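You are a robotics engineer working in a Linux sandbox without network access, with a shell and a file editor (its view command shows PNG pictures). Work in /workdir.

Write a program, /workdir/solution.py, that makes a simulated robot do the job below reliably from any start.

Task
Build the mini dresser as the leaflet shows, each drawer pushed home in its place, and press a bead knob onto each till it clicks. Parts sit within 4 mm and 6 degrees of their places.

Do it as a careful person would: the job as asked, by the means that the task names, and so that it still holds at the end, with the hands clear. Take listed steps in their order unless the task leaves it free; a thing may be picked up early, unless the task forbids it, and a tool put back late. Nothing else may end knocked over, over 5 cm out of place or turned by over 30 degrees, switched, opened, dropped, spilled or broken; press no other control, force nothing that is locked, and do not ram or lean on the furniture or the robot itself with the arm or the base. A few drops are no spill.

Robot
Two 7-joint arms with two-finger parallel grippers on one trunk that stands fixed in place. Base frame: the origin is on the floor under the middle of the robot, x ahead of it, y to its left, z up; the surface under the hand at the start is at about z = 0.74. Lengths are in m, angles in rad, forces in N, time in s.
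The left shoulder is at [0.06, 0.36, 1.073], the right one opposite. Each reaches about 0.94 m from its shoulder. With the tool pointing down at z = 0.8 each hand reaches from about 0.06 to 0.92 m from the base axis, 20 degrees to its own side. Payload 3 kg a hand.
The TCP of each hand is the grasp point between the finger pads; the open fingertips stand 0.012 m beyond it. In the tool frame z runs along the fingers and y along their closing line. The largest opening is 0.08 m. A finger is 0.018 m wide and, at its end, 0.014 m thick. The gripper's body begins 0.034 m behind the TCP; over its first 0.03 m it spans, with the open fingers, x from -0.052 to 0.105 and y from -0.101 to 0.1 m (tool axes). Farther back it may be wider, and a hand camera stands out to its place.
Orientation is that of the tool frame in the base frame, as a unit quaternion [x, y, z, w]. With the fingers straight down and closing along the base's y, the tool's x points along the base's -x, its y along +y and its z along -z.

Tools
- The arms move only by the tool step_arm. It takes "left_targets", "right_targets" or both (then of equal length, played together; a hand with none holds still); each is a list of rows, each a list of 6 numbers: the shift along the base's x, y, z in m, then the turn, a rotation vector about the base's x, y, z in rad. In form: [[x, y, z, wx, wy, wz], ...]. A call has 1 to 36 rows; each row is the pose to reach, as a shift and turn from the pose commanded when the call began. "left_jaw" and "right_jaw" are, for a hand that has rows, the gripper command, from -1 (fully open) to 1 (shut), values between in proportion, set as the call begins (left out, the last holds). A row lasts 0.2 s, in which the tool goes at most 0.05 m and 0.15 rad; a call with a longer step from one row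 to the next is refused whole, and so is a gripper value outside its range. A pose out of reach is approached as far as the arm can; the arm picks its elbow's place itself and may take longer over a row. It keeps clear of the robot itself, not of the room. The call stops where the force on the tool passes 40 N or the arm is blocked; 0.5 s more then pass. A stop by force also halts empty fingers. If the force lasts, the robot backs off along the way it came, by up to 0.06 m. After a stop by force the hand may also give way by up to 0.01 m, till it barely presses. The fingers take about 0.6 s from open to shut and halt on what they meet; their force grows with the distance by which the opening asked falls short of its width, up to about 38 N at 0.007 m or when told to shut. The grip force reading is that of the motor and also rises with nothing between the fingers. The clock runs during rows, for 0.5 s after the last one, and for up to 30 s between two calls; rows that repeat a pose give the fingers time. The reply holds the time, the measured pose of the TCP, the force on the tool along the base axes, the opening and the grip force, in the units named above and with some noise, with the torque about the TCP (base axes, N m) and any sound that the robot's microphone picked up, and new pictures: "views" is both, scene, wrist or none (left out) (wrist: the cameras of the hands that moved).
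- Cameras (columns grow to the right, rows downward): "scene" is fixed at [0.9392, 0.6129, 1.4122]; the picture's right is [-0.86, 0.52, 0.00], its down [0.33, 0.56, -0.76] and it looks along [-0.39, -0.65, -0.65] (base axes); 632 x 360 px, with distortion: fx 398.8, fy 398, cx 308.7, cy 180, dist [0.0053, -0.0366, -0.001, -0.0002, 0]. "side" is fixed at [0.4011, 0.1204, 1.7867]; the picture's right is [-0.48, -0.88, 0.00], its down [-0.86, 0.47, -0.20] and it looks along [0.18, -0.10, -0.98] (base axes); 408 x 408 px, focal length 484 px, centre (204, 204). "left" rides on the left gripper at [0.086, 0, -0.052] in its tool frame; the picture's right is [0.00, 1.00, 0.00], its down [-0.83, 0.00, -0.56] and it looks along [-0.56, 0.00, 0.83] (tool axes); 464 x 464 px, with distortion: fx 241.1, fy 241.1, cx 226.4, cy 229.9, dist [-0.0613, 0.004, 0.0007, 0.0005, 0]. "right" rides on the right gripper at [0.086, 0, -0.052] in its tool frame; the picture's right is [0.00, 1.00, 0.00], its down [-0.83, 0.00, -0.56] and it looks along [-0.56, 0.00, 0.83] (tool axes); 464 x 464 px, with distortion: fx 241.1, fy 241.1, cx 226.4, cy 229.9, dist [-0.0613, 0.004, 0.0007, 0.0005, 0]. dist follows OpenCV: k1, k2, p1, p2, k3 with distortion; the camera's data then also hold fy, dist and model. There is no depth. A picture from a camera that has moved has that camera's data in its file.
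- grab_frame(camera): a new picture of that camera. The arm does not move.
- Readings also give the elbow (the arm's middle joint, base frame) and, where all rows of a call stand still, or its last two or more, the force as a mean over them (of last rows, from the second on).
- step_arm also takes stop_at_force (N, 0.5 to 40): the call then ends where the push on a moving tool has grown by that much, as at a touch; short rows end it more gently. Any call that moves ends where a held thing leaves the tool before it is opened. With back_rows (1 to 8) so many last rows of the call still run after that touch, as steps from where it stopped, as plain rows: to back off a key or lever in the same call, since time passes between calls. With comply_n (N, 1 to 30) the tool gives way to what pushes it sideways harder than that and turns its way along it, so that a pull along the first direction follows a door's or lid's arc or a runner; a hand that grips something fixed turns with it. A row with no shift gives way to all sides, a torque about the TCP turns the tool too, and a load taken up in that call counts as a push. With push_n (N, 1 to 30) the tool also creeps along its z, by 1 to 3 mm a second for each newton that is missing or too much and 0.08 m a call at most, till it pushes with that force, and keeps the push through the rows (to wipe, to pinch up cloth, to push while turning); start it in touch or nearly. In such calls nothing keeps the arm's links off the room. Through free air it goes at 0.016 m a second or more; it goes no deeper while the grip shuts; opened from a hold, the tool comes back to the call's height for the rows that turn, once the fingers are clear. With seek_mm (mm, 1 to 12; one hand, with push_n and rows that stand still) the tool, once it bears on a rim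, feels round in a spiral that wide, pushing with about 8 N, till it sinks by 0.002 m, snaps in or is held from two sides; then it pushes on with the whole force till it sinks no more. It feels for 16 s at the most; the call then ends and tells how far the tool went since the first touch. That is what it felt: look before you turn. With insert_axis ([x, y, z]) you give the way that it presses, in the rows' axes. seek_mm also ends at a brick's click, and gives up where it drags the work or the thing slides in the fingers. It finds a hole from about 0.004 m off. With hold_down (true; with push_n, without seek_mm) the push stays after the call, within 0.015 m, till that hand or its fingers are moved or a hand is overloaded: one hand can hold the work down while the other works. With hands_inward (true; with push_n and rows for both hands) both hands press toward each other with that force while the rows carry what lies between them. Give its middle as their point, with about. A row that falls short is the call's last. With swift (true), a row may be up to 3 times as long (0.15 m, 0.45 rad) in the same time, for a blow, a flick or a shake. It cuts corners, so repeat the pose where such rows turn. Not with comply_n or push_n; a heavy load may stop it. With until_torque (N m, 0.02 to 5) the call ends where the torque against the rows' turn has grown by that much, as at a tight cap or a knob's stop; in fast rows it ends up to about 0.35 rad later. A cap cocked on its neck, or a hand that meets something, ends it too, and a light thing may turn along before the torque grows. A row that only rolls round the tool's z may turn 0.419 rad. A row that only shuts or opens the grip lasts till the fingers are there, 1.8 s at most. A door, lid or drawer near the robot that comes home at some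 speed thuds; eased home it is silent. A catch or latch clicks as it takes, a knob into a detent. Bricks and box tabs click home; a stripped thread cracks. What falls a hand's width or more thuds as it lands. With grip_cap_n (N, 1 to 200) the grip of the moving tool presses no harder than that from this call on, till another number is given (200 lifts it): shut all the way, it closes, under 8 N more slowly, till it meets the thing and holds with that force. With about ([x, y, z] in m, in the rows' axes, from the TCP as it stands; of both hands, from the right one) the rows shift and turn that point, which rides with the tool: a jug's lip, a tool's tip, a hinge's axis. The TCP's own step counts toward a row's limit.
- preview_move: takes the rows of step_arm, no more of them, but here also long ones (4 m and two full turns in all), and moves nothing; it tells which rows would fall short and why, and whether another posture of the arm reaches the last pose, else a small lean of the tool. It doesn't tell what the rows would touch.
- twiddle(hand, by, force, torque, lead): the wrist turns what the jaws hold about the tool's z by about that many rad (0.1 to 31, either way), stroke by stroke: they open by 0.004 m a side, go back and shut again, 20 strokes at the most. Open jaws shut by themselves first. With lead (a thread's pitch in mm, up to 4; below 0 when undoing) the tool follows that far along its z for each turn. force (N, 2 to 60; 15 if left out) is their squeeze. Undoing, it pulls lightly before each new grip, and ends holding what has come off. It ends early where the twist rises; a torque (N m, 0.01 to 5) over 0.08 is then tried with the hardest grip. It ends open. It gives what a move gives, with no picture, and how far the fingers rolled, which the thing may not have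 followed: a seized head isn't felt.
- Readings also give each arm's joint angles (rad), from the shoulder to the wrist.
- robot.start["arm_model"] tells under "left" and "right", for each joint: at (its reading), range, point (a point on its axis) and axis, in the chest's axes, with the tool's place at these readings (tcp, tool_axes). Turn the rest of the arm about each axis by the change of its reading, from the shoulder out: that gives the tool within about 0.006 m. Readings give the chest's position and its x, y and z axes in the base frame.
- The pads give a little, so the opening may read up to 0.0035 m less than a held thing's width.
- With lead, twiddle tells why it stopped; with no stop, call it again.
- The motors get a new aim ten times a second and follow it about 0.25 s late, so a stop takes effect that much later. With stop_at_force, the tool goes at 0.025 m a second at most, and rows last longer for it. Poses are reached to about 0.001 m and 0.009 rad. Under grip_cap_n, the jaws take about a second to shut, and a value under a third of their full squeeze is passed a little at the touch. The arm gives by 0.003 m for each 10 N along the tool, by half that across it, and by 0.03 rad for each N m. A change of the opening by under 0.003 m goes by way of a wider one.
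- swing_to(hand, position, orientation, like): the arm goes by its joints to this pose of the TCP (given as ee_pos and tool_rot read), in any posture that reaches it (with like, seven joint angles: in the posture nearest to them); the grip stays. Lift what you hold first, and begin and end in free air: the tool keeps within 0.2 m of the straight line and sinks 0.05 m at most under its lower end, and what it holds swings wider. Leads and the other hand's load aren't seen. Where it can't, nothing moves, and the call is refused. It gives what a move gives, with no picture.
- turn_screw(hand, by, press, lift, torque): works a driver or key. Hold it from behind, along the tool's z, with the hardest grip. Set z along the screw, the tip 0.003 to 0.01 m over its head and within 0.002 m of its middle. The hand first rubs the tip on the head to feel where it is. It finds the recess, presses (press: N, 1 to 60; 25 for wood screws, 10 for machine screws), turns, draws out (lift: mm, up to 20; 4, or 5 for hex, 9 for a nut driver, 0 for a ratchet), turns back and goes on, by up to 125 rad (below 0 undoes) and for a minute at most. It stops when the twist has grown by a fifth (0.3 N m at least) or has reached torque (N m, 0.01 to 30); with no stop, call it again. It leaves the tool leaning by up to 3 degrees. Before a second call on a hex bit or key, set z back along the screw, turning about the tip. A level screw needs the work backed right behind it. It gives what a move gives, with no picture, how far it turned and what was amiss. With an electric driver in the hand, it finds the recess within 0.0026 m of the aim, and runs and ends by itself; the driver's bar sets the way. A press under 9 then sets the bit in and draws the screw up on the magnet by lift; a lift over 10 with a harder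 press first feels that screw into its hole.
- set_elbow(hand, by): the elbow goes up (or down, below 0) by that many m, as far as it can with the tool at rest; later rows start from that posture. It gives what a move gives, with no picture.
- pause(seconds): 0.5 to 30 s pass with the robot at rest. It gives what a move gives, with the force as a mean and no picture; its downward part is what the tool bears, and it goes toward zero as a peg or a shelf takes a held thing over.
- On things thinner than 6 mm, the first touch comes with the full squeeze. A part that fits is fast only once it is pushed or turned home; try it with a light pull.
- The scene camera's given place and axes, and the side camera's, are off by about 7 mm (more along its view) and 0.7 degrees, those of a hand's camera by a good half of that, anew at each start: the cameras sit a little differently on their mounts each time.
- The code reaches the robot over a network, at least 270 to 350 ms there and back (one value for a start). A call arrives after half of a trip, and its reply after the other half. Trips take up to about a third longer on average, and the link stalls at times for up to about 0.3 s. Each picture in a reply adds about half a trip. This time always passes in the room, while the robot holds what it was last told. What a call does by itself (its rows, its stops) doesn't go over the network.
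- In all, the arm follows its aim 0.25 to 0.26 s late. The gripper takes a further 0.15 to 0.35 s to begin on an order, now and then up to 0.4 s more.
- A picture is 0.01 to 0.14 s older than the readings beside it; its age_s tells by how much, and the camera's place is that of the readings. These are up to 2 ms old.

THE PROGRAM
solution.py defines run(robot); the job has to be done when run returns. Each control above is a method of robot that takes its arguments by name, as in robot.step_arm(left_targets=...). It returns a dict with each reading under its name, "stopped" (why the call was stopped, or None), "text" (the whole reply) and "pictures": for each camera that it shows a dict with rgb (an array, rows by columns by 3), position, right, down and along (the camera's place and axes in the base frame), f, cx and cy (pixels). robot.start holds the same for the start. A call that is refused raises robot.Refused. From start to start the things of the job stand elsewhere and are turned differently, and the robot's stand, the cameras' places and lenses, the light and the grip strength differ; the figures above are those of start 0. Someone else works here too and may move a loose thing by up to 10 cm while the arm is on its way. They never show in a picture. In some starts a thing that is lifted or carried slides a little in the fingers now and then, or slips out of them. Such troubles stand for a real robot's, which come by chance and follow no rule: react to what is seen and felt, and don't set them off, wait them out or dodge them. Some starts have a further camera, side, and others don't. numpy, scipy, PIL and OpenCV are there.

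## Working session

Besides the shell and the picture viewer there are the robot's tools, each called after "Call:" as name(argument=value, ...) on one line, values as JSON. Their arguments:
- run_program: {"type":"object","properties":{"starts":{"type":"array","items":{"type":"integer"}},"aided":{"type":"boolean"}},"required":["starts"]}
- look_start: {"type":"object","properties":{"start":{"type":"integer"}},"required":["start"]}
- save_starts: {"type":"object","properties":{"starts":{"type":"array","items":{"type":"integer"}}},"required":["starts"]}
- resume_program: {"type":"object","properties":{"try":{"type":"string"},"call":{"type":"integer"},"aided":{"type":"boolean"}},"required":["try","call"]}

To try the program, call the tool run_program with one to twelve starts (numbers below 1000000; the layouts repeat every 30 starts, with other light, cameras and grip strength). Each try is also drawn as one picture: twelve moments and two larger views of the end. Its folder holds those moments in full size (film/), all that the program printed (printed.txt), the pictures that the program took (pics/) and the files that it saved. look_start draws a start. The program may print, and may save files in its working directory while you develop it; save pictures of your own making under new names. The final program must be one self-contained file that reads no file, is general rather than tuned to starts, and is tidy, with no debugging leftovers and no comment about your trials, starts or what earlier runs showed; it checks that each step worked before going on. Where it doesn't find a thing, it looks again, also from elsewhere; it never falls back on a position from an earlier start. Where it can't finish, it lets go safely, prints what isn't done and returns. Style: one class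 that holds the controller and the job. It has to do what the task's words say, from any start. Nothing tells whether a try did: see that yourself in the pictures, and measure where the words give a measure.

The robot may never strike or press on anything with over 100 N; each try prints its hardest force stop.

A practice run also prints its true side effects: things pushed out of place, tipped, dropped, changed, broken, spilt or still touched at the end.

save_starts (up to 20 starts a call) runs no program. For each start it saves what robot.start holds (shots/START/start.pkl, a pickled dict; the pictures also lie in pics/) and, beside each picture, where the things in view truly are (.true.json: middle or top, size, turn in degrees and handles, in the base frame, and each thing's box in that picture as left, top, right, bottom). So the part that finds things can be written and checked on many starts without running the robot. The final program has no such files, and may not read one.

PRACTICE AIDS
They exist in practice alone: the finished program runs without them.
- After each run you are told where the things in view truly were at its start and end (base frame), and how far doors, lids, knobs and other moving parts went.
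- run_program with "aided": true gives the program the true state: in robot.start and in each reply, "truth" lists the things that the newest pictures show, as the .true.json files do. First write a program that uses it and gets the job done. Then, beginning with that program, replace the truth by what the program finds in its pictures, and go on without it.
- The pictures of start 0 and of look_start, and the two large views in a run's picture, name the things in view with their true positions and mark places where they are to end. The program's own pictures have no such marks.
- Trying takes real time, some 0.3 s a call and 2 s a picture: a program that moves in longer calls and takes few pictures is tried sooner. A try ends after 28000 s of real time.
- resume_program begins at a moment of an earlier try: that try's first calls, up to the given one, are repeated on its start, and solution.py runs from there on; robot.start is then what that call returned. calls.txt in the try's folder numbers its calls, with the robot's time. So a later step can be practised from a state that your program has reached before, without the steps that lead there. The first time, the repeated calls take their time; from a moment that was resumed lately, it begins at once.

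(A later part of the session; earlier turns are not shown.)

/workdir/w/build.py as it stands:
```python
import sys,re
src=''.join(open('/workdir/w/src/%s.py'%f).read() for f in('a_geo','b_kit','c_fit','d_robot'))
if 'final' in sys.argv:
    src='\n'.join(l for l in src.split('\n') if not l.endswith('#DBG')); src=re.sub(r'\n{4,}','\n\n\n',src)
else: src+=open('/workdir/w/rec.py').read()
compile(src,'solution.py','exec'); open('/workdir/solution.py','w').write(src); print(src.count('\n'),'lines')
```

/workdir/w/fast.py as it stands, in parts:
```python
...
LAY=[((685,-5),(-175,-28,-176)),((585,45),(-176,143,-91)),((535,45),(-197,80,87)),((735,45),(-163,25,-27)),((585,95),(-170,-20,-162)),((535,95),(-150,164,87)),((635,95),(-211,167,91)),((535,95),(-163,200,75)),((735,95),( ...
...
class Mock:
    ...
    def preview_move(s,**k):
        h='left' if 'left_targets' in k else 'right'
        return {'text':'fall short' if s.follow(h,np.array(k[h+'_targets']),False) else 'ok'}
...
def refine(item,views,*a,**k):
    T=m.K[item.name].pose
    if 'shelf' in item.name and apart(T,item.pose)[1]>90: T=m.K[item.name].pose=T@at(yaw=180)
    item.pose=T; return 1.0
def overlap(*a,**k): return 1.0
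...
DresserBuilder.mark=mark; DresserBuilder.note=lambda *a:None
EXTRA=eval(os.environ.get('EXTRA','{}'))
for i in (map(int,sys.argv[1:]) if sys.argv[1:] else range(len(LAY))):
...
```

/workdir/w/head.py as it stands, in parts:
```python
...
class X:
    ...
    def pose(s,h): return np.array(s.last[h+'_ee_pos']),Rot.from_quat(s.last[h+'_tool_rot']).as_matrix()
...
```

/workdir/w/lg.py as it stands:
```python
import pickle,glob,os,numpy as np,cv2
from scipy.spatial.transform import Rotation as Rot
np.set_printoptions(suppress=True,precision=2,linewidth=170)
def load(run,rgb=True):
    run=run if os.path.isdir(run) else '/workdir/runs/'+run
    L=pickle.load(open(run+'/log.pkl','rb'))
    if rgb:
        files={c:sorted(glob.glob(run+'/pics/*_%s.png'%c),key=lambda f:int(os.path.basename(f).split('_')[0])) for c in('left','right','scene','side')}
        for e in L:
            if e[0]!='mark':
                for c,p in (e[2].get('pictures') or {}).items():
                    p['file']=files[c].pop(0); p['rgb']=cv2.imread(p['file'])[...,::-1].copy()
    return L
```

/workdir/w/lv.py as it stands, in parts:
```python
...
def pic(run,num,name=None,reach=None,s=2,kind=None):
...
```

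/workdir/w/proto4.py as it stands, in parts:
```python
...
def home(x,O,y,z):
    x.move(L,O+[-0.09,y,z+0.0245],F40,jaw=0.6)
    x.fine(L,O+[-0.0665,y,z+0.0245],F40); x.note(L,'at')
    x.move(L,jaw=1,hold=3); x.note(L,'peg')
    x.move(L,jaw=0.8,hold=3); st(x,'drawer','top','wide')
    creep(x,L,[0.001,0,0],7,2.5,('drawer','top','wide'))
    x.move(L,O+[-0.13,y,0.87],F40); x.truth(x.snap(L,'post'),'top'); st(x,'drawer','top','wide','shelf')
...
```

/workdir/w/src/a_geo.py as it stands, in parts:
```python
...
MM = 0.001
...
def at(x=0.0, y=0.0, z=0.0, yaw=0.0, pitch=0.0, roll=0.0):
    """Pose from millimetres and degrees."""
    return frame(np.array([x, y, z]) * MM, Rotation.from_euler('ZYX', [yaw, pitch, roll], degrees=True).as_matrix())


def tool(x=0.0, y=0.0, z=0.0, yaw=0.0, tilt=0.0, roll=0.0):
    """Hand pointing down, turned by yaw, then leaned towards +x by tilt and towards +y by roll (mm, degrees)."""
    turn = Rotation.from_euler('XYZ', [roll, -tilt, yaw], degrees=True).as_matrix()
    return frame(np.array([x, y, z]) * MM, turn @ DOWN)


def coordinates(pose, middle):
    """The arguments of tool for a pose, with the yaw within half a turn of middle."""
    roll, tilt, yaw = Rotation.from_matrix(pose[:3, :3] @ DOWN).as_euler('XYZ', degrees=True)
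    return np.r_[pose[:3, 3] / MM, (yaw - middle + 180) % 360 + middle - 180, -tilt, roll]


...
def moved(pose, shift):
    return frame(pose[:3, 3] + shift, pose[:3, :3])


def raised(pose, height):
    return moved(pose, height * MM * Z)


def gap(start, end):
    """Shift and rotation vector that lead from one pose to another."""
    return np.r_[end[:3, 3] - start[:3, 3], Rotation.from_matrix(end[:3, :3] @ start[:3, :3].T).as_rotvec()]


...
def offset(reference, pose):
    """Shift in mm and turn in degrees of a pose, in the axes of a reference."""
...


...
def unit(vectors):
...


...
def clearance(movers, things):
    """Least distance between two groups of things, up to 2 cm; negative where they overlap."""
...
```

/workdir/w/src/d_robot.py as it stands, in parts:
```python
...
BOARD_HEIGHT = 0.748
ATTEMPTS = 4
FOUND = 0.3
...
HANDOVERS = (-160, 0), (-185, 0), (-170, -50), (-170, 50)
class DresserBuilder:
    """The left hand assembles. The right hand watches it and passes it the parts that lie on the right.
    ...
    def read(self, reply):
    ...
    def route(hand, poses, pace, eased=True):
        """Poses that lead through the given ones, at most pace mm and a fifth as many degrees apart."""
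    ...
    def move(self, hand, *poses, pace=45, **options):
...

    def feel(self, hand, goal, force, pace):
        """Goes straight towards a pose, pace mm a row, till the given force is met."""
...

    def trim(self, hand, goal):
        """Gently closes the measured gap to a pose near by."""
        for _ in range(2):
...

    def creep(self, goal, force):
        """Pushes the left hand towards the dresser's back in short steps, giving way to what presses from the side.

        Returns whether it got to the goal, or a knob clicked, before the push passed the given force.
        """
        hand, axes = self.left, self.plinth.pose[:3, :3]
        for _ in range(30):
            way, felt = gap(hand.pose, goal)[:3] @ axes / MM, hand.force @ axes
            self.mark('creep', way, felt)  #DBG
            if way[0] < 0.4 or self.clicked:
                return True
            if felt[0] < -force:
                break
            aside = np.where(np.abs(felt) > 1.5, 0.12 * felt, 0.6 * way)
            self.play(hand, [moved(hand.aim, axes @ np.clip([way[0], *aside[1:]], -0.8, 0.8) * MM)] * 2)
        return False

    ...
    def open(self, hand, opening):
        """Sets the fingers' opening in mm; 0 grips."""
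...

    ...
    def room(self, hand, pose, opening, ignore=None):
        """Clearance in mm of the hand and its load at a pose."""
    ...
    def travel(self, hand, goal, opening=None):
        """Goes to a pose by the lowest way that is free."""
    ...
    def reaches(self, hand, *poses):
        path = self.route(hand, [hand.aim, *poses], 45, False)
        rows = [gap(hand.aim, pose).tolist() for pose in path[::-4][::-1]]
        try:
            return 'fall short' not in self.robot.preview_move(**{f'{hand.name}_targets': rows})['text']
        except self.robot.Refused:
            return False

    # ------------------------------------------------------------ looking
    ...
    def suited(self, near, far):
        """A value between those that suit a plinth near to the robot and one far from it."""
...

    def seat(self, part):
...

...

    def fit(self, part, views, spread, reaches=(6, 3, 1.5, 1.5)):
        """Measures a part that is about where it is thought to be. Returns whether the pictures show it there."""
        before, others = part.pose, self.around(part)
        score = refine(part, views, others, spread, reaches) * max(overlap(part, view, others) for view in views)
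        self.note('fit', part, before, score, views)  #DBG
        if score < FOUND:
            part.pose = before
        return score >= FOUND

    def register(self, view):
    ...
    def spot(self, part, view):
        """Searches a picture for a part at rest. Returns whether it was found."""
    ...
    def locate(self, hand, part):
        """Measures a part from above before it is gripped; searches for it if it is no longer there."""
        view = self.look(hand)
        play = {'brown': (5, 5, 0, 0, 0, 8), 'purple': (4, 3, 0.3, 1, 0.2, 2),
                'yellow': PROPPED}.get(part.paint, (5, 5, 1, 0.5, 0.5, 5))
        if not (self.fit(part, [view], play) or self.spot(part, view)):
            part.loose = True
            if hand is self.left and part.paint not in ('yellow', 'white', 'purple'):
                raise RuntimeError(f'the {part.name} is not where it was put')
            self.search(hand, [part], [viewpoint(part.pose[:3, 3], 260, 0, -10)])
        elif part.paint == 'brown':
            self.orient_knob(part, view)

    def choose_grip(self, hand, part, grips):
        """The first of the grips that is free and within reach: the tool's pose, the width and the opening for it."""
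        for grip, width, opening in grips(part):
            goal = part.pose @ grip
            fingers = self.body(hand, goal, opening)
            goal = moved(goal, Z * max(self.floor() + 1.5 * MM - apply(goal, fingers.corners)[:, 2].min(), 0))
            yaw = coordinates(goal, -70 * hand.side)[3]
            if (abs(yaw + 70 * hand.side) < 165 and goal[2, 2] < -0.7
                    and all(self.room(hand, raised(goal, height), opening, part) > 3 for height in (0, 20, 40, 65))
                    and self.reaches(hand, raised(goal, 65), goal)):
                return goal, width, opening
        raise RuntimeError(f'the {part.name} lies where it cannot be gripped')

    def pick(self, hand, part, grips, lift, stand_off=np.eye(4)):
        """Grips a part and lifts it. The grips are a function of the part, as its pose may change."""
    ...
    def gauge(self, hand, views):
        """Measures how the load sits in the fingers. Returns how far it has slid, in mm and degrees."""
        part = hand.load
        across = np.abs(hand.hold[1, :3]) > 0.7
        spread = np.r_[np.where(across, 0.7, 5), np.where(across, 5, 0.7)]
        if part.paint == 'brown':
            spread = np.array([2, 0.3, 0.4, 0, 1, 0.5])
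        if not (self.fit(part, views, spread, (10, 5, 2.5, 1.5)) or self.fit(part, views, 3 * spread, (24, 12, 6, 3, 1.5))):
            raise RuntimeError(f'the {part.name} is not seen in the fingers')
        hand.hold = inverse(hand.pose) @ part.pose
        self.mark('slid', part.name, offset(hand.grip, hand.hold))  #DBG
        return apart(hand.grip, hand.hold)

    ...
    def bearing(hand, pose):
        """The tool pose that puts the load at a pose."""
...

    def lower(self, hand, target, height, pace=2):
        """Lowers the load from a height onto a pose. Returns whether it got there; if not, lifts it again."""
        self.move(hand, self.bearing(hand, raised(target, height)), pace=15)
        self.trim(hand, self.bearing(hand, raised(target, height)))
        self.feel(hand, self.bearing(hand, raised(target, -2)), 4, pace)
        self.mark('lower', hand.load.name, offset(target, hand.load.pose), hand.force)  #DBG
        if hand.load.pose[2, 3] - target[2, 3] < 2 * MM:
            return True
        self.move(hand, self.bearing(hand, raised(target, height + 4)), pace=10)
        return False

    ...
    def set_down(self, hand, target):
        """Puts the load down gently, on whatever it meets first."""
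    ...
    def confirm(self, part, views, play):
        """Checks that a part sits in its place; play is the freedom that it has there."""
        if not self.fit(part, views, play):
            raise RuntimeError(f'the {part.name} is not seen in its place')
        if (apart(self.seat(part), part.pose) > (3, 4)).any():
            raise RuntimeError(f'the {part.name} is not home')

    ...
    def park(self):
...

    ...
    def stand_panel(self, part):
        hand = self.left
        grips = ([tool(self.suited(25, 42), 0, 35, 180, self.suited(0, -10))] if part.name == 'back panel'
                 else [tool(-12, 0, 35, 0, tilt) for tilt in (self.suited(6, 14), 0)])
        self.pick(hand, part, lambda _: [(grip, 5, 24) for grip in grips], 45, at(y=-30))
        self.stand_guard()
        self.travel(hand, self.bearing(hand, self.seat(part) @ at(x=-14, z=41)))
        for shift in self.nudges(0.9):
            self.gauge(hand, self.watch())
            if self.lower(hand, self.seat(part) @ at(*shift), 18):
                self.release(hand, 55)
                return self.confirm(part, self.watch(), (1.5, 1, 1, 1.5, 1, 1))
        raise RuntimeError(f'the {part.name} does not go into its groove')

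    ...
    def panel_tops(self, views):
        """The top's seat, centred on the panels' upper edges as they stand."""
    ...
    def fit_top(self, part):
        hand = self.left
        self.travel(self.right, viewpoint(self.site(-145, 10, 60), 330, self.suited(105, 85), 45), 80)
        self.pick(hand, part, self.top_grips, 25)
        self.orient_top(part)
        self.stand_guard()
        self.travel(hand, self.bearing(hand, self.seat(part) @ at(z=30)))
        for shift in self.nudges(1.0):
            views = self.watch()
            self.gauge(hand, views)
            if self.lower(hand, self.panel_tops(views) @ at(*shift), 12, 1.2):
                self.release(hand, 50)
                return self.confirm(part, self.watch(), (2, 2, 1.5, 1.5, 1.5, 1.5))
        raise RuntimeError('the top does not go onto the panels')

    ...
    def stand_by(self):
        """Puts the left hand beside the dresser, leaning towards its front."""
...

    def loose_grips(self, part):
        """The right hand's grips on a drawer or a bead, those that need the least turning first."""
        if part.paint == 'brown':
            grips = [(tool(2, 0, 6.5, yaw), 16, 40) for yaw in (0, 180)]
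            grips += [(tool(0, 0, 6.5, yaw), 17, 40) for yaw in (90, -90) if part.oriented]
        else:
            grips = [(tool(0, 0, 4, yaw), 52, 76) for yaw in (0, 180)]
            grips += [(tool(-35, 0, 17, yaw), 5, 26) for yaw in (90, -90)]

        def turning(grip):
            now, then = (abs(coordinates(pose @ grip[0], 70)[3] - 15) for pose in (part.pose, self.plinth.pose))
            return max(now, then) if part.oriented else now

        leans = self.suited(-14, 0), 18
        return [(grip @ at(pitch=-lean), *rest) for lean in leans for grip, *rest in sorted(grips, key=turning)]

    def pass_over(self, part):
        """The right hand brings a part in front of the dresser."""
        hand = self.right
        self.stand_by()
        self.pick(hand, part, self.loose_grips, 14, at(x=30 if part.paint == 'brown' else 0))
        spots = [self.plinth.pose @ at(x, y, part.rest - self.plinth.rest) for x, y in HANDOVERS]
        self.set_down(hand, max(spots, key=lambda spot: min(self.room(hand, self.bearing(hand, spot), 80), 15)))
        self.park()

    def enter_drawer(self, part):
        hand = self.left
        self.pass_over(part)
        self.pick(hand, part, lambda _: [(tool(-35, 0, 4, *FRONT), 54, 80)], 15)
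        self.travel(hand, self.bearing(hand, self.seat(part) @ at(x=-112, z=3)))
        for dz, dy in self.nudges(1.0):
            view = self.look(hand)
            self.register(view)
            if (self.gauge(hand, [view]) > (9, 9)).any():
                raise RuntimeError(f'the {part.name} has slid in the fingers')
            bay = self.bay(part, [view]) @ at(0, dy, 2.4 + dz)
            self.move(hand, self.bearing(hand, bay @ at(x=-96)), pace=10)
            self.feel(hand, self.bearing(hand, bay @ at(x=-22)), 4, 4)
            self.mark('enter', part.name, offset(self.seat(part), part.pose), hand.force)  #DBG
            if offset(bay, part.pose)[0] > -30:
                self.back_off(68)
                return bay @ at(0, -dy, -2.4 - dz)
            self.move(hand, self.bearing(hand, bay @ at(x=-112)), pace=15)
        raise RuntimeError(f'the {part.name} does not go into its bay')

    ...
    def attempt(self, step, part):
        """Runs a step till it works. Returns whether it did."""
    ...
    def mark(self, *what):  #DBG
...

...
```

View /workdir/w/a.png

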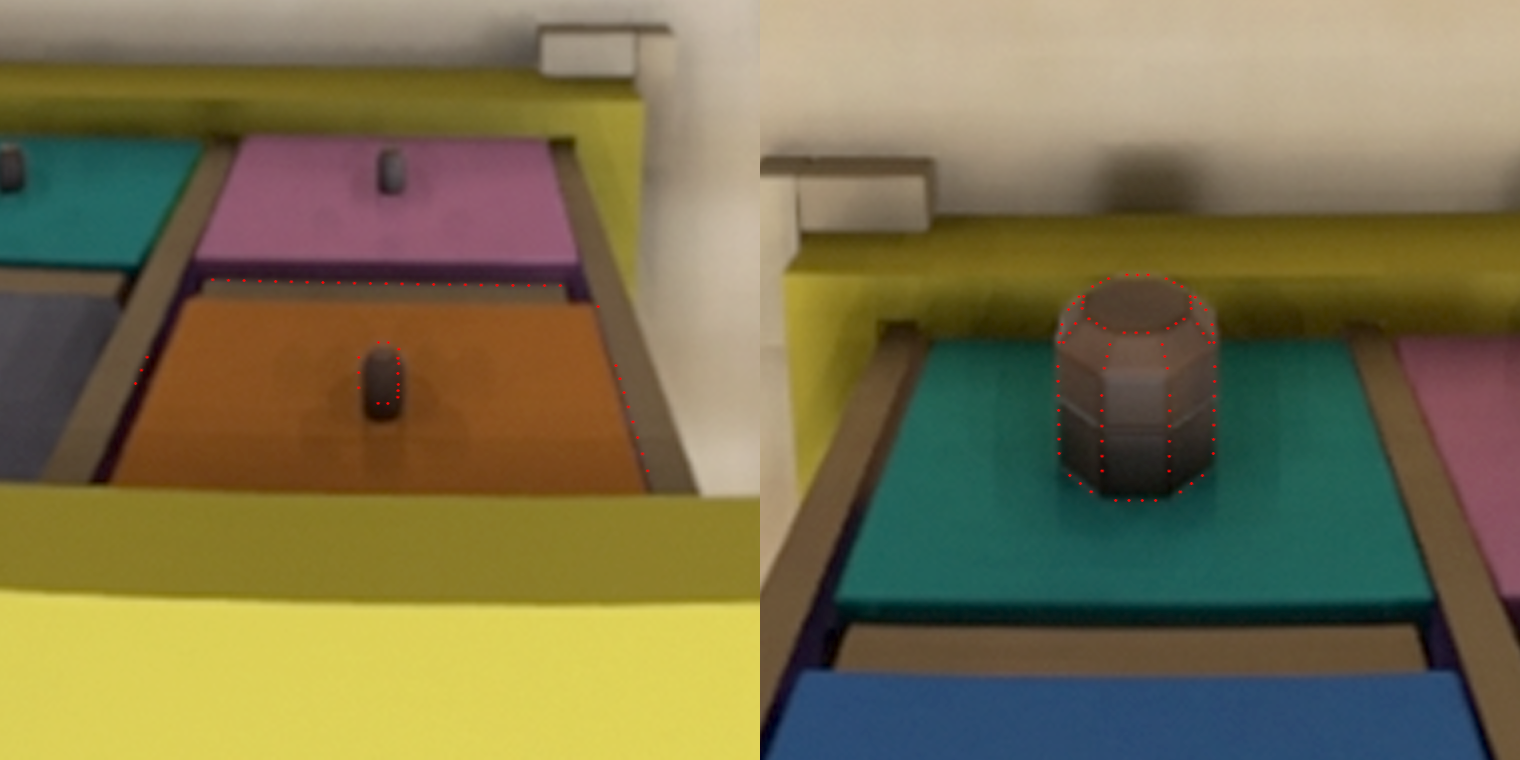

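```bash
cd /workdir/w; cat > t16.py <<'E'
import sys
from vt import *
for run in sys.argv[1:]:
    L=load(run,False); T=None; O=None; print(run); rows=[]
    for e in L+[('mark',{},('step','end',0))]:
        if e[0]!='mark':
            if e[2].get('truth'):
                T=T or {}
                for t in e[2]['truth']:
                    if t['name']=='grooved plinth':
                        if O is None: O=np.array(t['centre'])
                        T['pl']=t['centre']
                    if O is not None:
                        c=(np.array(t['centre'])-O)*1e3
                        if abs(c[0])<60 and abs(c[1])<70:
                            T[t['name'].split()[-1][:3]+'%+d'%(round(c[1]/30))+('' if 'drawer' not in t['name'] and 'knob' not in t['name'] else 'ul'[int(c[2]<55)])+('w' if 'wide' in t['name'] else '')]=t['centre']
        elif e[2][0]=='step' and O is not None and e[2][1] in('left shelf','top','pink drawer','orange drawer','pink knob','orange knob','end'):
            print('  %-14s'%e[2][1],' '.join('%s:%d'%(k,round((v[0]-O[0])*1e3)) for k,v in T.items() if k[:3]!='pli'))
E
python t16.py 017_start125 017_start128 017_start141 017_start139 017_start142; python lv.py 017_start128 'shelf' -f | cut -c1-150 | grep -v 'fit plinth'; cat /workdir/shots/0/*scene.true.json 2>/dev/null | head -c 1500; ls /workdir/start0/pics
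```

```text
017_start125
  left shelf     pl:0 pan+0w:41 pan-2:-6 pan+0:-5 pan+2:-5 she-1:-3
  top            pl:0 pan+0w:41 pan-2:-6 pan+0:-5 pan+2:-5 she-1:-3 she+1:-5
  pink drawer    pl:0 pan+0w:42 pan-2:-5 pan+0:-5 pan+2:-5 she-1:-3 she+1:-5 top+0:0
  orange drawer  pl:0 pan+0w:42 pan-2:-5 pan+0:-4 pan+2:-5 she-1:-3 she+1:-3 top+0:0 dra+1l:-6 dra-1l:-6
  pink knob      pl:0 pan+0w:42 pan-2:-5 pan+0:-4 pan+2:-5 she-1:-2 she+1:-2 top+0:0 dra+1l:-6 dra-1l:-6 dra+1u:-6 dra-1u:-6
  orange knob    pl:0 pan+0w:43 pan-2:-4 pan+0:-4 pan+2:-4 she-1:-2 she+1:-1 top+0:1 dra+1l:-6 dra-1l:-6 dra+1u:-5 dra-1u:-6 kno+1l:-52 kno-1l:-53
  end            pl:1 pan+0w:43 pan-2:-4 pan+0:-4 pan+2:-4 she-1:-1 she+1:-2 top+0:2 dra+1l:-6 dra-1l:-6 dra+1u:-5 dra-1u:-4 kno+1l:-53 kno-1l:-53 kno+1u:-51 kno-1u:-51
017_start128
  left shelf     pl:0 pan+0w:41 pan-2:-6 pan+0:-5 pan+2:-5 she-1:-5
  top            pl:0 pan+0w:41 pan-2:-6 pan+0:-5 pan+2:-5 she-1:-5 she+1:-4
  pink drawer    pl:0 pan+0w:41 pan-2:-6 pan+0:-5 pan+2:-5 she-1:-5 she+1:-4 top+0:-1
  orange drawer  pl:1 pan+0w:42 pan-2:-4 pan+0:-4 pan+2:-4 she-1:-2 she+1:-2 top+0:0 dra+1l:-7 dra-1l:-6
  orange drawer  pl:1 pan+0w:42 pan-2:-4 pan+0:-4 pan+2:-4 she-1:-2 she+1:-2 top+0:0 dra+1l:-7 dra-1l:-6 dra+1u:-6
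  pink knob      pl:1 pan+0w:43 pan-2:-4 pan+0:-4 pan+2:-4 she-1:-2 she+1:-2 top+0:1 dra+1l:-7 dra-1l:-6 dra+1u:-5 dra-1u:-5
  orange knob    pl:1 pan+0w:43 pan-2:-4 pan+0:-4 pan+2:-4 she-1:-1 she+1:-1 top+0:2 dra+1l:-5 dra-1l:-6 dra+1u:-5 dra-1u:-5 kno+1l:-52 kno-1l:-53
  end            pl:1 pan+0w:43 pan-2:-4 pan+0:-4 pan+2:-4 she-1:-2 she+1:-1 top+0:2 dra+1l:-6 dra-1l:-6 dra+1u:-5 dra-1u:-5 kno+1l:-53 kno-1l:-53 kno+1u:-52 kno-1u:-51
017_start141
  left shelf     pl:0 pan+0w:41 pan-2:-6 pan+0:-5 pan+2:-5 she-1:-5
  left shelf     pl:0 pan+0w:41 pan-2:-6 pan+0:-5 pan+2:-5 she-1:-5
  top            pl:0 pan+0w:41 pan-2:-6 pan+0:-5 pan+2:-5 she-1:-5 she+1:-3
  pink drawer    pl:0 pan+0w:41 pan-2:-5 pan+0:-5 pan+2:-5 she-1:-5 she+1:-3 top+0:0
  orange drawer  pl:0 pan+0w:42 pan-2:-5 pan+0:-4 pan+2:-5 she-1:-3 she+1:-3 top+0:0 dra+1l:-6 dra-1l:-6
  pink knob      pl:0 pan+0w:42 pan-2:-5 pan+0:-4 pan+2:-4 she-1:-2 she+1:-2 top+0:0 dra+1l:-6 dra-1l:-6 dra+1u:-6 dra-1u:-7
  orange knob    pl:0 pan+0w:43 pan-2:-4 pan+0:-4 pan+2:-4 she-1:-2 she+1:-2 top+0:1 dra+1l:-6 dra-1l:-6 dra+1u:-6 dra-1u:-6 kno+1l:-52 kno-1l:-52
  end            pl:0 pan+0w:43 pan-2:-4 pan+0:-4 pan+2:-4 she-1:-2 she+1:-3 top+0:2 dra+1l:-6 dra-1l:-6 dra+1u:-5 dra-1u:-4 kno+1l:-53 kno-1l:-53 kno+1u:-52 kno-1u:-51
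017_start139
  left shelf     pl:0 pan+0w:41 pan-2:-6 pan+0:-5 pan+2:-5 she-1:-3
  top            pl:0 pan+0w:41 pan-2:-6 pan+0:-5 pan+2:-4 she-1:-3 she+1:-3
  top            pl:0 pan+0w:41 pan-2:-6 pan+0:-5 pan+2:-4 she-1:-3 she+1:-3
  pink drawer    pl:0 pan+0w:41 pan-2:-6 pan+0:-5 pan+2:-5 she-1:-3 she+1:-4 top+0:-1
  orange drawer  pl:0 pan+0w:42 pan-2:-5 pan+0:-5 pan+2:-5 she-1:-3 she+1:-3 top+0:1 dra+1l:-7 dra-1l:-7
  orange drawer  pl:0 pan+0w:41 pan-2:-5 pan+0:-5 pan+2:-5 she-1:-3 she+1:-2 top+0:1 dra+1l:-7 dra-1l:-7 dra+1u:-7
  pink knob      pl:0 pan+0w:43 pan-2:-5 pan+0:-4 pan+2:-4 she-1:-2 she+1:-3 top+0:1 dra+1l:-7 dra-1l:-7 dra+1u:-7 dra-1u:-5
  orange knob    pl:0 pan+0w:43 pan-2:-4 pan+0:-4 pan+2:-4 she-1:-2 she+1:-2 top+0:2 dra+1l:-6 dra-1l:-6 dra+1u:-6 dra-1u:-5 kno+1l:-53 kno-1l:-53
  end            pl:1 pan+0w:43 pan-2:-4 pan+0:-4 pan+2:-4 she-1:-2 she+1:-3 top+0:1 dra+1l:-6 dra-1l:-6 dra+1u:-6 dra-1u:-5 kno+1l:-53 kno-1l:-53 kno+1u:-52 kno-1u:-52
017_start142
  left shelf     pl:-1 pan+0w:41 pan-2:-6 pan+0:-6 pan+2:-6 she-1:-5
  top            pl:-1 pan+0w:41 pan-2:-6 pan+0:-6 pan+2:-6 she-1:-5 she+1:-5
  pink drawer    pl:-1 pan+0w:41 pan-2:-6 pan+0:-6 pan+2:-6 she-1:-5 she+1:-5 top+0:0
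  orange drawer  pl:0 pan+0w:42 pan-2:-4 pan+0:-4 pan+2:-4 she-1:-2 she+1:-2 top+0:1 dra+1l:-6 dra-1l:-6
  pink knob      pl:0 pan+0w:42 pan-2:-4 pan+0:-4 pan+2:-4 she-1:-2 she+1:-2 top+0:1 dra+1l:-6 dra-1l:-6 dra+1u:-6 dra-1u:-6
  orange knob    pl:0 pan+0w:43 pan-2:-4 pan+0:-4 pan+2:-4 she-1:-2 she+1:-2 top+0:2 dra+1l:-6 dra-1l:-5 dra+1u:-5 dra-1u:-5 kno+1l:-52 kno-1l:-52
  end            pl:1 pan+0w:43 pan-2:-4 pan+0:-4 pan+2:-4 she-1:-1 she+1:-2 top+0:2 dra+1l:-6 dra-1l:-6 dra+1u:-5 dra-1u:-4 kno+1l:-53 kno-1l:-53 kno+1u:-52 kno-1u:-51
#162 step right shelf 0
   fit right shelf 0.91 v[49] at [-109.0 334.8 -5.7 -0.0 0.0 -0.2] err [-0.3 -0.3 1.8]
   fit right shelf 0.92 v[50, 51] seat [-99.2 0.7 4.3 0.1 0.3 -0.1] err [0.3 -0.7 0.2]
   slid right shelf [0.7 0.1 -1.2 -0.1 0.3 0.1]
   fit middle panel 0.63 v[50, 51] seat [0.5 0.0 0.5 -0.1 -1.0 -0.2] err [0.5 0.1 1.0]
   fit right panel 0.81 v[50, 51] seat [-0.2 -0.5 -0.6 -0.2 -0.1 0.1] err [0.8 0.1 -0.2]
   sway right shelf [0.1 -0.5]
   enter right shelf [-22.1 0.2 1.6 0.1 -0.2 -0.2] [0.4 0.2 0.2]
   creep [2.6 0.4 0.6] [-0.5 0.8 -0.2]
   creep [1.9 -0.2 -0.4] [0.8 -0.5 0.7]
   creep [1.3 0.8 -1.4] [-0.6 0.6 0.3]
   creep [0.2 -0.1 0.0] [-0.6 -0.3 -0.5]
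   fit right shelf 0.80 v[52, 53] seat [-0.6 0.1 0.0 0.0 -0.2 -0.1] err [0.7 -0.1 1.0]
#188 step left shelf 0
   fit left shelf 0.81 v[54] at [15.8 334.7 -5.9 -0.0 0.1 -0.1] err [-0.6 -0.2 1.5]
   fit left shelf 0.85 v[55, 56] seat [-98.6 -2.1 6.1 -0.1 0.1 -1.1] err [-0.2 -0.0 1.1]
   slid left shelf [1.5 -0.5 0.5 -0.1 -0.0 -1.0]
   fit middle panel 0.64 v[55, 56] seat [0.4 -0.3 0.5 -0.1 -1.0 -0.3] err [0.3 -0.2 1.0]
   fit left panel 0.67 v[55, 56] seat [1.1 0.9 0.2 0.0 -0.4 -0.1] err [0.9 0.5 0.6]
   sway left shelf [-0.1 1.0]
   enter left shelf [-21.1 0.7 3.4 -0.1 0.2 0.1] [0.7 0.1 -0.1]
   creep [2.7 1.1 -0.7] [-0.2 -0.8 0.1]
   creep [2.0 0.3 -0.7] [-0.7 0.3 0.0]
   creep [1.2 -0.4 0.4] [-0.1 -0.2 -0.1]
   creep [0.5 0.3 0.4] [-0.9 -0.6 -0.8]
   creep [-0.2 -0.2 0.4] [-0.4 0.4 0.7]
   fit left shelf 0.85 v[57, 58] seat [-0.0 -0.7 0.2 0.1 -0.2 -0.2] err [0.3 -0.6 1.1]
000_left.json
000_left.png
000_right.json
000_right.png
000_scene.json
000_scene.png
000_side.json
000_side.png
```

```bash
cd /workdir/w; cat > t17.py <<'E'
# drops and slides over all logged runs
import sys,os
from vt import *
np.set_printoptions(suppress=True,precision=1,linewidth=200)
for d in sorted(glob.glob('/workdir/runs/0*')):
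    run=os.path.basename(d)
    if not os.path.exists(d+'/log.pkl') or int(run[:3])<int(sys.argv[1]): continue
    try: L=load(run,False)
    except Exception as e: continue
    step='';grip={};out=[];n=-1;picks=0;last={};prev={}
    for e in L:
        if e[0]=='mark':
            a=e[2]
            if a[0]=='step': step=a[1]
            if a[0]=='slid':
                v=np.linalg.norm(a[2][:3])
                if v>5 and abs(v-last.get(a[1],0))>4: out.append('slide %s %s pick%d'%(a[1],a[2],picks))
                last[a[1]]=v
            continue
        n+=1; r=e[2]
        if e[0]!='step_arm' or 'refused' in r: continue
        h='left' if 'left_targets' in e[1] else 'right'; p=np.array(r[h+'_ee_pos'])*1e3
        if e[1].get(h+'_jaw')==1 and r[h+'_gripper_width']>0.002: grip[h]=(p,r['time_s']); picks+=1
        elif h+'_jaw' in e[1]: grip.pop(h,None)
        elif h in grip and (r[h+'_gripper_width']<0.001 or 'left the tool' in r['text']):
            out.append('DROP %s %s #%d pick%d: before %s after %s dt %.1f..%.1f %s'%(step,h,n,picks,prev[h][0]-grip[h][0],p-grip[h][0],prev[h][1]-grip[h][1],r['time_s']-grip[h][1],'thud' if 'thud' in r['text'] else '')); grip.pop(h)
        prev[h]=(p,r['time_s'])
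    print(run,'picks',picks,*['\n     '+o for o in out])
E
python t17.py 9
```

```text
009_start0 picks 0
010_start0 picks 0
011_start0 picks 0
011_start1 picks 0
011_start2 picks 0
011_start3 picks 0
011_start4 picks 0
011_start6 picks 0
012_start32 picks 0
012_start33 picks 0
012_start35 picks 0
012_start37 picks 0
012_start40 picks 0
012_start43 picks 0
012_start46 picks 0
012_start49 picks 0
012_start51 picks 0
012_start52 picks 0
012_start56 picks 0
012_start57 picks 0
013_start60 picks 13 
     slide left panel [ -3.   -0.  -11.5  -0.1   2.1   0.1] pick4 
     DROP teal drawer right #214 pick10: before [-0.2  1.  15.9] after [-169.9  155.1   16.7] dt 1.3..5.9 
013_start62 picks 1
013_start63 picks 27
013_start65 picks 0
013_start73 picks 27
013_start81 picks 1
016_start103 picks 29
016_start109 picks 7 
     DROP top left #159 pick7: before [-0.4  0.3 29.6] after [  89.1 -172.2  214.7] dt 1.6..4.6 
016_start111 picks 29 
     DROP top left #152 pick7: before [0. 0. 0.] after [ 0.3  0.2 29. ] dt 0.0..2.7 
016_start92 picks 27
016_start95 picks 29 
     slide right panel [ -4.3   1.6 -14.2   1.5   0.3  -0.1] pick2 
     slide pink drawer [ -7.6  -0.2 -19.8   0.2   0.4   0.2] pick9
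016_start98 picks 28
017_start122 picks 4
017_start125 picks 30
017_start128 picks 27
017_start139 picks 28 
     DROP top left #196 pick7: before [  17.7 -164.5   67.4] after [ 135.3 -187.4  166.2] dt 4.5..12.0 thud
017_start141 picks 28 
     DROP left shelf left #154 pick6: before [ 0.5 -0.7 14.6] after [-109.9    1.1   56.5] dt 1.2..3.7 
017_start142 picks 29 
     slide blue drawer [ -3.    0.  -14.3  -0.2   1.4   0.9] pick18
```

```bash
cd /workdir/w; cp -r src src_017; python - <<'E'
s=open('src/d_robot.py').read()
def rep(a,b,n=1):
    global s
    assert s.count(a)==n,(a,s.count(a)); s=s.replace(a,b)
rep('''    def creep(self, goal, force):
        """Pushes the left hand towards the dresser's back in short steps, giving way to what presses from the side.

        Returns whether it got to the goal, or a knob clicked, before the push passed the given force.
        """
        hand, axes = self.left, self.plinth.pose[:3, :3]
''','''    def creep(self, goal, force, dip=0):
        """Pushes the left hand in short steps, giving way to what presses from the side.

        It pushes towards the dresser's back, or downward with a dip of 90 degrees.
        Returns whether it got to the goal, or a knob clicked, before the push passed the given force.
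        """
        hand, axes = self.left, (self.plinth.pose @ at(pitch=dip))[:3, :3]
''')
rep('''        path = self.route(hand, [hand.aim, *poses], 45, False)
        rows = [gap(hand.aim, pose).tolist() for pose in path[::-4][::-1]]
        try:
            return 'fall short' not in self.robot.preview_move(**{f'{hand.name}_targets': rows})['text']
        except self.robot.Refused:
            return False
''','''        rows = np.array([gap(hand.aim, pose) for pose in self.route(hand, [hand.aim, *poses], 45, False)[::-4][::-1]])
        for before, row in zip(rows, rows[1:]):
            if np.linalg.norm(row[3:] - before[3:]) > np.pi:
                row[3:] -= 2 * np.pi * unit(row[3:])
        try:
            return 'fall short' not in self.robot.preview_move(**{f'{hand.name}_targets': rows.tolist()})['text']
        except self.robot.Refused:
            return False

    def can_work(self, hand, goal, opening, part):
        """Whether the hand can come down to a pose at a part."""
        return (abs(coordinates(goal, -70 * hand.side)[3] + 70 * hand.side) < 165 and goal[2, 2] < -0.7
                and all(self.room(hand, raised(goal, height), opening, part) > 3 for height in (0, 20, 40, 65))
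                and self.reaches(hand, raised(goal, 65), goal))
''')
rep('''            yaw = coordinates(goal, -70 * hand.side)[3]
            if (abs(yaw + 70 * hand.side) < 165 and goal[2, 2] < -0.7
                    and all(self.room(hand, raised(goal, height), opening, part) > 3 for height in (0, 20, 40, 65))
                    and self.reaches(hand, raised(goal, 65), goal)):
                return goal, width, opening
''','''            if self.can_work(hand, goal, opening, part):
                return goal, width, opening
''')
rep('''    def fit(self, part, views, spread, reaches=(6, 3, 1.5, 1.5)):''','''    def fit(self, part, views, spread, reaches=(6, 3, 1.5, 1.5), least=FOUND):''')
rep('''        if score < FOUND:
            part.pose = before
        return score >= FOUND
''','''        if score < least:
            part.pose = before
        return score >= least
''')
rep('''        if not (self.fit(part, [view], play) or self.spot(part, view)):
''','''        if not (self.fit(part, [view], play, least=0.5) or self.spot(part, view) or self.fit(part, [view], play)):
''')
rep('''        spread = np.r_[np.where(across, 0.7, 5), np.where(across, 5, 0.7)]
        if part.paint == 'brown':
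            spread = np.array([2, 0.3, 0.4, 0, 1, 0.5])
        if not (self.fit(part, views, spread, (10, 5, 2.5, 1.5)) or self.fit(part, views, 3 * spread, (24, 12, 6, 3, 1.5))):
''','''        spread = np.array({'brown': (2, 0.3, 0.4, 0, 1, 0.5), 'purple': (5, 0.7, 5, 0.7, 5, 0)}.get(
            part.paint, np.r_[np.where(across, 0.7, 5), np.where(across, 5, 0.7)]))
        if not (self.fit(part, views, spread, (10, 5, 2.5, 1.5))
                or self.fit(part, views, 3 * spread, (24, 12, 6, 3, 1.5))):
''')
rep('''    def lower(self, hand, target, height, pace=2):
        """Lowers the load from a height onto a pose. Returns whether it got there; if not, lifts it again."""
        self.move(hand, self.bearing(hand, raised(target, height)), pace=15)
        self.trim(hand, self.bearing(hand, raised(target, height)))
        self.feel(hand, self.bearing(hand, raised(target, -2)), 4, pace)
        self.mark('lower', hand.load.name, offset(target, hand.load.pose), hand.force)  #DBG
        if hand.load.pose[2, 3] - target[2, 3] < 2 * MM:
            return True
''','''    def lower(self, target, height, pace):
        """Lowers the left hand's load from a height onto a pose. Returns whether it got there; if not, lifts it."""
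        hand = self.left
        self.move(hand, self.bearing(hand, raised(target, height)), pace=15)
        self.trim(hand, self.bearing(hand, raised(target, height)))
        for _ in range(3):
            self.feel(hand, raised(hand.aim, offset(hand.load.pose, target)[2] - 2), 4, pace)
            self.mark('lower', hand.load.name, offset(target, hand.load.pose), hand.force)  #DBG
            short = offset(target, hand.load.pose)[2]
            if short < 2:
                return True
            if not self.creep(raised(hand.pose, -min(short, 4)), 7, 90):
                break
''')
rep("self.lower(hand, self.seat(part) @ at(*shift), 18)","self.lower(self.seat(part) @ at(*shift), 18, 2)")
rep("self.lower(hand, self.panel_tops(views)","self.lower(self.panel_tops(views)")
rep('''        if not self.fit(part, views, play):
            raise RuntimeError(f'the {part.name} is not seen in its place')
''','''        least = FOUND / 2 if part.paint == 'brown' else FOUND
        if not (self.fit(part, views, play, (2.5, 1.5, 1.5), least) or self.fit(part, views, play)):
            raise RuntimeError(f'the {part.name} is not seen in its place')
''')
open('src/d_robot.py','w').write(s)
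E
python - <<'E'
import sys; sys.path.insert(0,'/workdir/w')
import os; os.chdir('/workdir/w')
from lv import *
# narrow vs wide confirm on all drawer confirms, with the prior at the true place and with false priors
for run in ('017_start128','017_start139','017_start125','017_start141','017_start142'):
    L=load(run,False); last=None
    for e in L:
        if e[0]!='mark': continue
        a=e[2]
        if a[0]=='home': last=a[1]
        if a[0]=='fit' and a[1]==last:
            last=None; V,it,oth=pic(run,a[5][0],a[1]); P=[o for o in oth if o.name=='plinth'][0].pose; out=[]
            for dx in (0,-4,4,8):
                it.pose=it.prior@at(dx); s=refine(it,[V],oth,(2, 0.7, 0.3, 0.3, 0.5, 1),(2.5,1.5,1.5))*overlap(it,V,oth); out.append('%.2f x%.1f'%(s,offset(P@it.seat,it.pose)[0]))
            print(run,a[1],'%.2f x%.1f |'%(a[4],offset(P@it.seat,a[3])[0]),*out)
E
```

```text
017_start128 pink drawer 0.89 x-1.6 | 0.87 x-1.6 0.35 x-3.1 0.13 x3.1 0.05 x7.2
017_start128 teal drawer 0.86 x-0.7 | 0.88 x-0.7 0.36 x-2.7 0.32 x1.4 0.14 x6.1
017_start128 orange drawer 0.45 x-2.9 | 0.77 x-0.2 0.15 x-3.8 0.18 x3.2 0.03 x6.9
017_start128 orange drawer 0.52 x-2.8 | 0.69 x-0.3 0.53 x-2.9 0.01 x4.3 0.15 x6.9
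017_start128 blue drawer 0.76 x0.3 | 0.83 x0.1 0.40 x-3.5 0.82 x0.1 0.06 x7.7
017_start139 pink drawer 0.59 x-0.5 | 0.67 x-0.6 0.27 x-3.6 0.12 x4.2 0.06 x7.6
017_start139 teal drawer 0.78 x-1.3 | 0.54 x-1.3 0.34 x-3.1 0.09 x4.4 0.03 x8.1
017_start139 orange drawer 0.78 x-3.1 | 0.59 x-1.5 0.78 x-3.1 0.52 x0.1 0.07 x7.7
017_start139 orange drawer 0.62 x-1.2 | 0.57 x-1.2 0.48 x-4.0 0.18 x3.0 0.02 x6.9
017_start139 blue drawer 0.65 x-0.1 | 0.65 x-0.1 0.23 x-5.6 0.53 x2.1 0.12 x7.7
017_start125 pink drawer 0.63 x-0.3 | 0.70 x-0.1 0.30 x-3.4 0.13 x3.6 0.10 x6.6
017_start125 teal drawer 0.81 x0.1 | 0.81 x0.1 0.23 x-3.1 0.86 x0.1 0.11 x6.6
017_start125 orange drawer 0.59 x0.7 | 0.60 x0.8 0.62 x-2.4 0.31 x2.7 0.06 x8.6
017_start125 blue drawer 0.83 x0.4 | 0.81 x0.4 0.45 x-2.6 0.82 x0.4 0.11 x6.9
017_start141 pink drawer 0.59 x-0.1 | 0.60 x-0.0 0.31 x-3.4 0.13 x3.4 0.05 x8.4
017_start141 teal drawer 0.83 x-0.2 | 0.85 x-0.2 0.26 x-2.6 0.41 x1.4 0.03 x8.8
017_start141 orange drawer 0.68 x-2.9 | 0.42 x-1.1 0.68 x-2.9 0.11 x3.6 0.03 x8.4
017_start141 blue drawer 0.75 x-0.9 | 0.68 x-0.8 0.43 x-2.9 0.50 x0.1 0.06 x7.5
017_start142 pink drawer 0.49 x0.0 | 0.62 x0.0 0.24 x-3.2 0.14 x3.8 0.08 x6.6
017_start142 teal drawer 0.83 x-0.1 | 0.84 x-0.1 0.18 x-4.4 0.67 x-0.0 0.11 x6.7
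017_start142 orange drawer 0.53 x-2.9 | 0.76 x-0.1 0.56 x-2.9 0.12 x4.0 0.15 x6.7
017_start142 blue drawer 0.79 x0.2 | 0.80 x0.1 0.24 x-4.4 0.86 x0.5 0.14 x7.0
```

```bash
cd /workdir/w; python - <<'E'
s=open('src/d_robot.py').read()
a=s.index("    def loose_grips"); b=s.index("    def enter_drawer")
s=s[:a]+'''    def loose_grips(self, part):
        """The right hand's grips on a drawer or a bead, those that need the least leaning and turning first."""
        if part.paint == 'brown':
            grips = [(tool(2, 0, 6.5, yaw), 16, 40) for yaw in (0, 180)]
            grips += [(tool(0, 0, 6.5, yaw), 17, 40) for yaw in (90, -90) if part.oriented]
            skew = offset(part.pose, self.plinth.pose)[5]
            last = [(tool(0, 0, 6.5, skew + yaw), 17, 40) for yaw in (0, 90, -90)]
        else:
            grips = [(tool(0, 0, 4, yaw), 52, 76) for yaw in (0, 180)]
            grips += [(tool(-35, 0, 17, yaw), 5, 26) for yaw in (90, -90)]
            last = [(tool(*wall, yaw + turn), 3, 22) for turn in (0, 180)
                    for *wall, yaw in ((44, 0, 10, -90), (5, 24.5, 10, 0), (5, -24.5, 10, 0))]

        def turning(grip):
            now, then = (abs(coordinates(pose @ grip[0], 70)[3] - 15) for pose in (part.pose, self.plinth.pose))
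            return max(now, then) if part.oriented else now

        return [(grip @ at(pitch=-lean), *rest) for choice in (grips, last) for lean in (self.suited(-14, 0), 20, -35)
                for grip, *rest in sorted(choice, key=turning)]

    def pass_over(self, part):
        """The right hand brings a part in front of the dresser and, if it can, turns it straight."""
        hand = self.right
        self.stand_by()
        self.pick(hand, part, self.loose_grips, 14, at(x=30 if part.paint == 'brown' else 0))
        for yaw in 0, offset(self.plinth.pose, part.pose)[5]:
            spots = [self.plinth.pose @ at(x, y, part.rest - self.plinth.rest, yaw) for x, y in HANDOVERS]
            for spot in sorted(spots, key=lambda spot: -min(self.room(hand, self.bearing(hand, spot), 80), 15)):
                if self.can_work(hand, self.bearing(hand, spot), hand.clear, part):
                    self.set_down(hand, spot)
                    return self.park()
        raise RuntimeError(f'there is no free place for the {part.name}')

'''+s[b:]
s=s.replace("ATTEMPTS = 4","ATTEMPTS = 6")
open('src/d_robot.py','w').write(s)
E
python build.py
cat > mc.py <<'E'
# Monte Carlo of moved drawers / beads with the kinematic mock
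import sys,io,contextlib
args=sys.argv[1:]; sys.argv=sys.argv[:1]
exec(open('/workdir/w/fast.py').read().split("EXTRA=eval")[0]); EXTRA={}
kind,seed,N=args[0],int(args[1]),int(args[2]); rng=np.random.default_rng(seed); import copy as cp
for it in range(N):
    lay=int(rng.integers(30)); m=Mock(*LAY[lay]); B=DresserBuilder(m); P=m.K['plinth'].pose
    names=list(m.K); name=rng.choice([n for n in names if n.endswith(kind)])
    for n in names[1:names.index(name)]: m.K[n].pose=P@m.K[n].seat
    for n in names: B.kit[n].pose=m.K[n].pose; B.kit[n].oriented='knob' not in n
    B.built=[B.kit[n] for n in names[1:names.index(name)]]
    part=m.K[name]; home=part.pose if rng.random()<0.5 else P@at(-160,0,part.rest-18)
    while True:
        a=rng.uniform(0,2*np.pi); d=rng.uniform(.03,.1); part.pose=moved(home@at(yaw=rng.uniform(-180,180) if rng.random()<.3 else rng.uniform(-50,50)),d*np.array([np.cos(a),np.sin(a),0]))
        o=offset(P,part.pose)
        if clearance([part],[p for p in m.K.values() if p is not part])>0.005 and o[0]<70 and o[1]>-380: break
    B.kit[name].pose=part.pose
    B.travel(B.left,P@tool(-110,200,205,0)); B.park(); m.worst={}
    f=io.StringIO()
    with contextlib.redirect_stdout(f): ok=B.attempt(B.insert_drawer if kind=='drawer' else B.press_knob,B.kit[name])
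    bad={k:round(v[0],2) for k,v in m.worst.items() if 'SHORT' in k or 'jump' in k or (k=='wall' and v[0]<0.01) or (k=='arms' and v[0]<0.16)}
    t=f.getvalue().strip().split('\n')
    print('OK  ' if ok else 'FAIL',lay,LAY[lay][0],name,o[[0,1,5]].round(),len(t) if t[0] else 0,t[-1].split(': ')[-1],bad or '',flush=True)
E
(python mc.py knob 1 40 > /tmp/k.txt 2>&1 &  python mc.py drawer 1 40 > /tmp/d.txt 2>&1; wait); grep -v ' 0  $' /tmp/k.txt;  grep -v ' 0  $' /tmp/d.txt
```

```text
1322 lines
FAIL 26 (585, -55) pink knob [-106. -372.  -48.] 6 the fingers did not close on the pink knob 
FAIL 21 (735, -55) teal knob [-77. -15.  26.] 6 the teal knob lies where it cannot be gripped 
FAIL 10 (585, 95) orange knob [-131.  -12.  -50.] 6 the fingers did not close on the orange knob 
OK   13 (585, -55) teal knob [ -28. -368. -139.] 1 the teal knob lies where it cannot be gripped 
OK   4 (585, 95) teal drawer [  42. -127.  -67.] 1 the teal drawer lies where it cannot be gripped 
FAIL 4 (585, 95) pink drawer [-163.   48. -145.] 6 the right hand has no free way 
FAIL 13 (585, -55) teal drawer [ -15. -130.  -45.] 6 the right hand has no free way 
```

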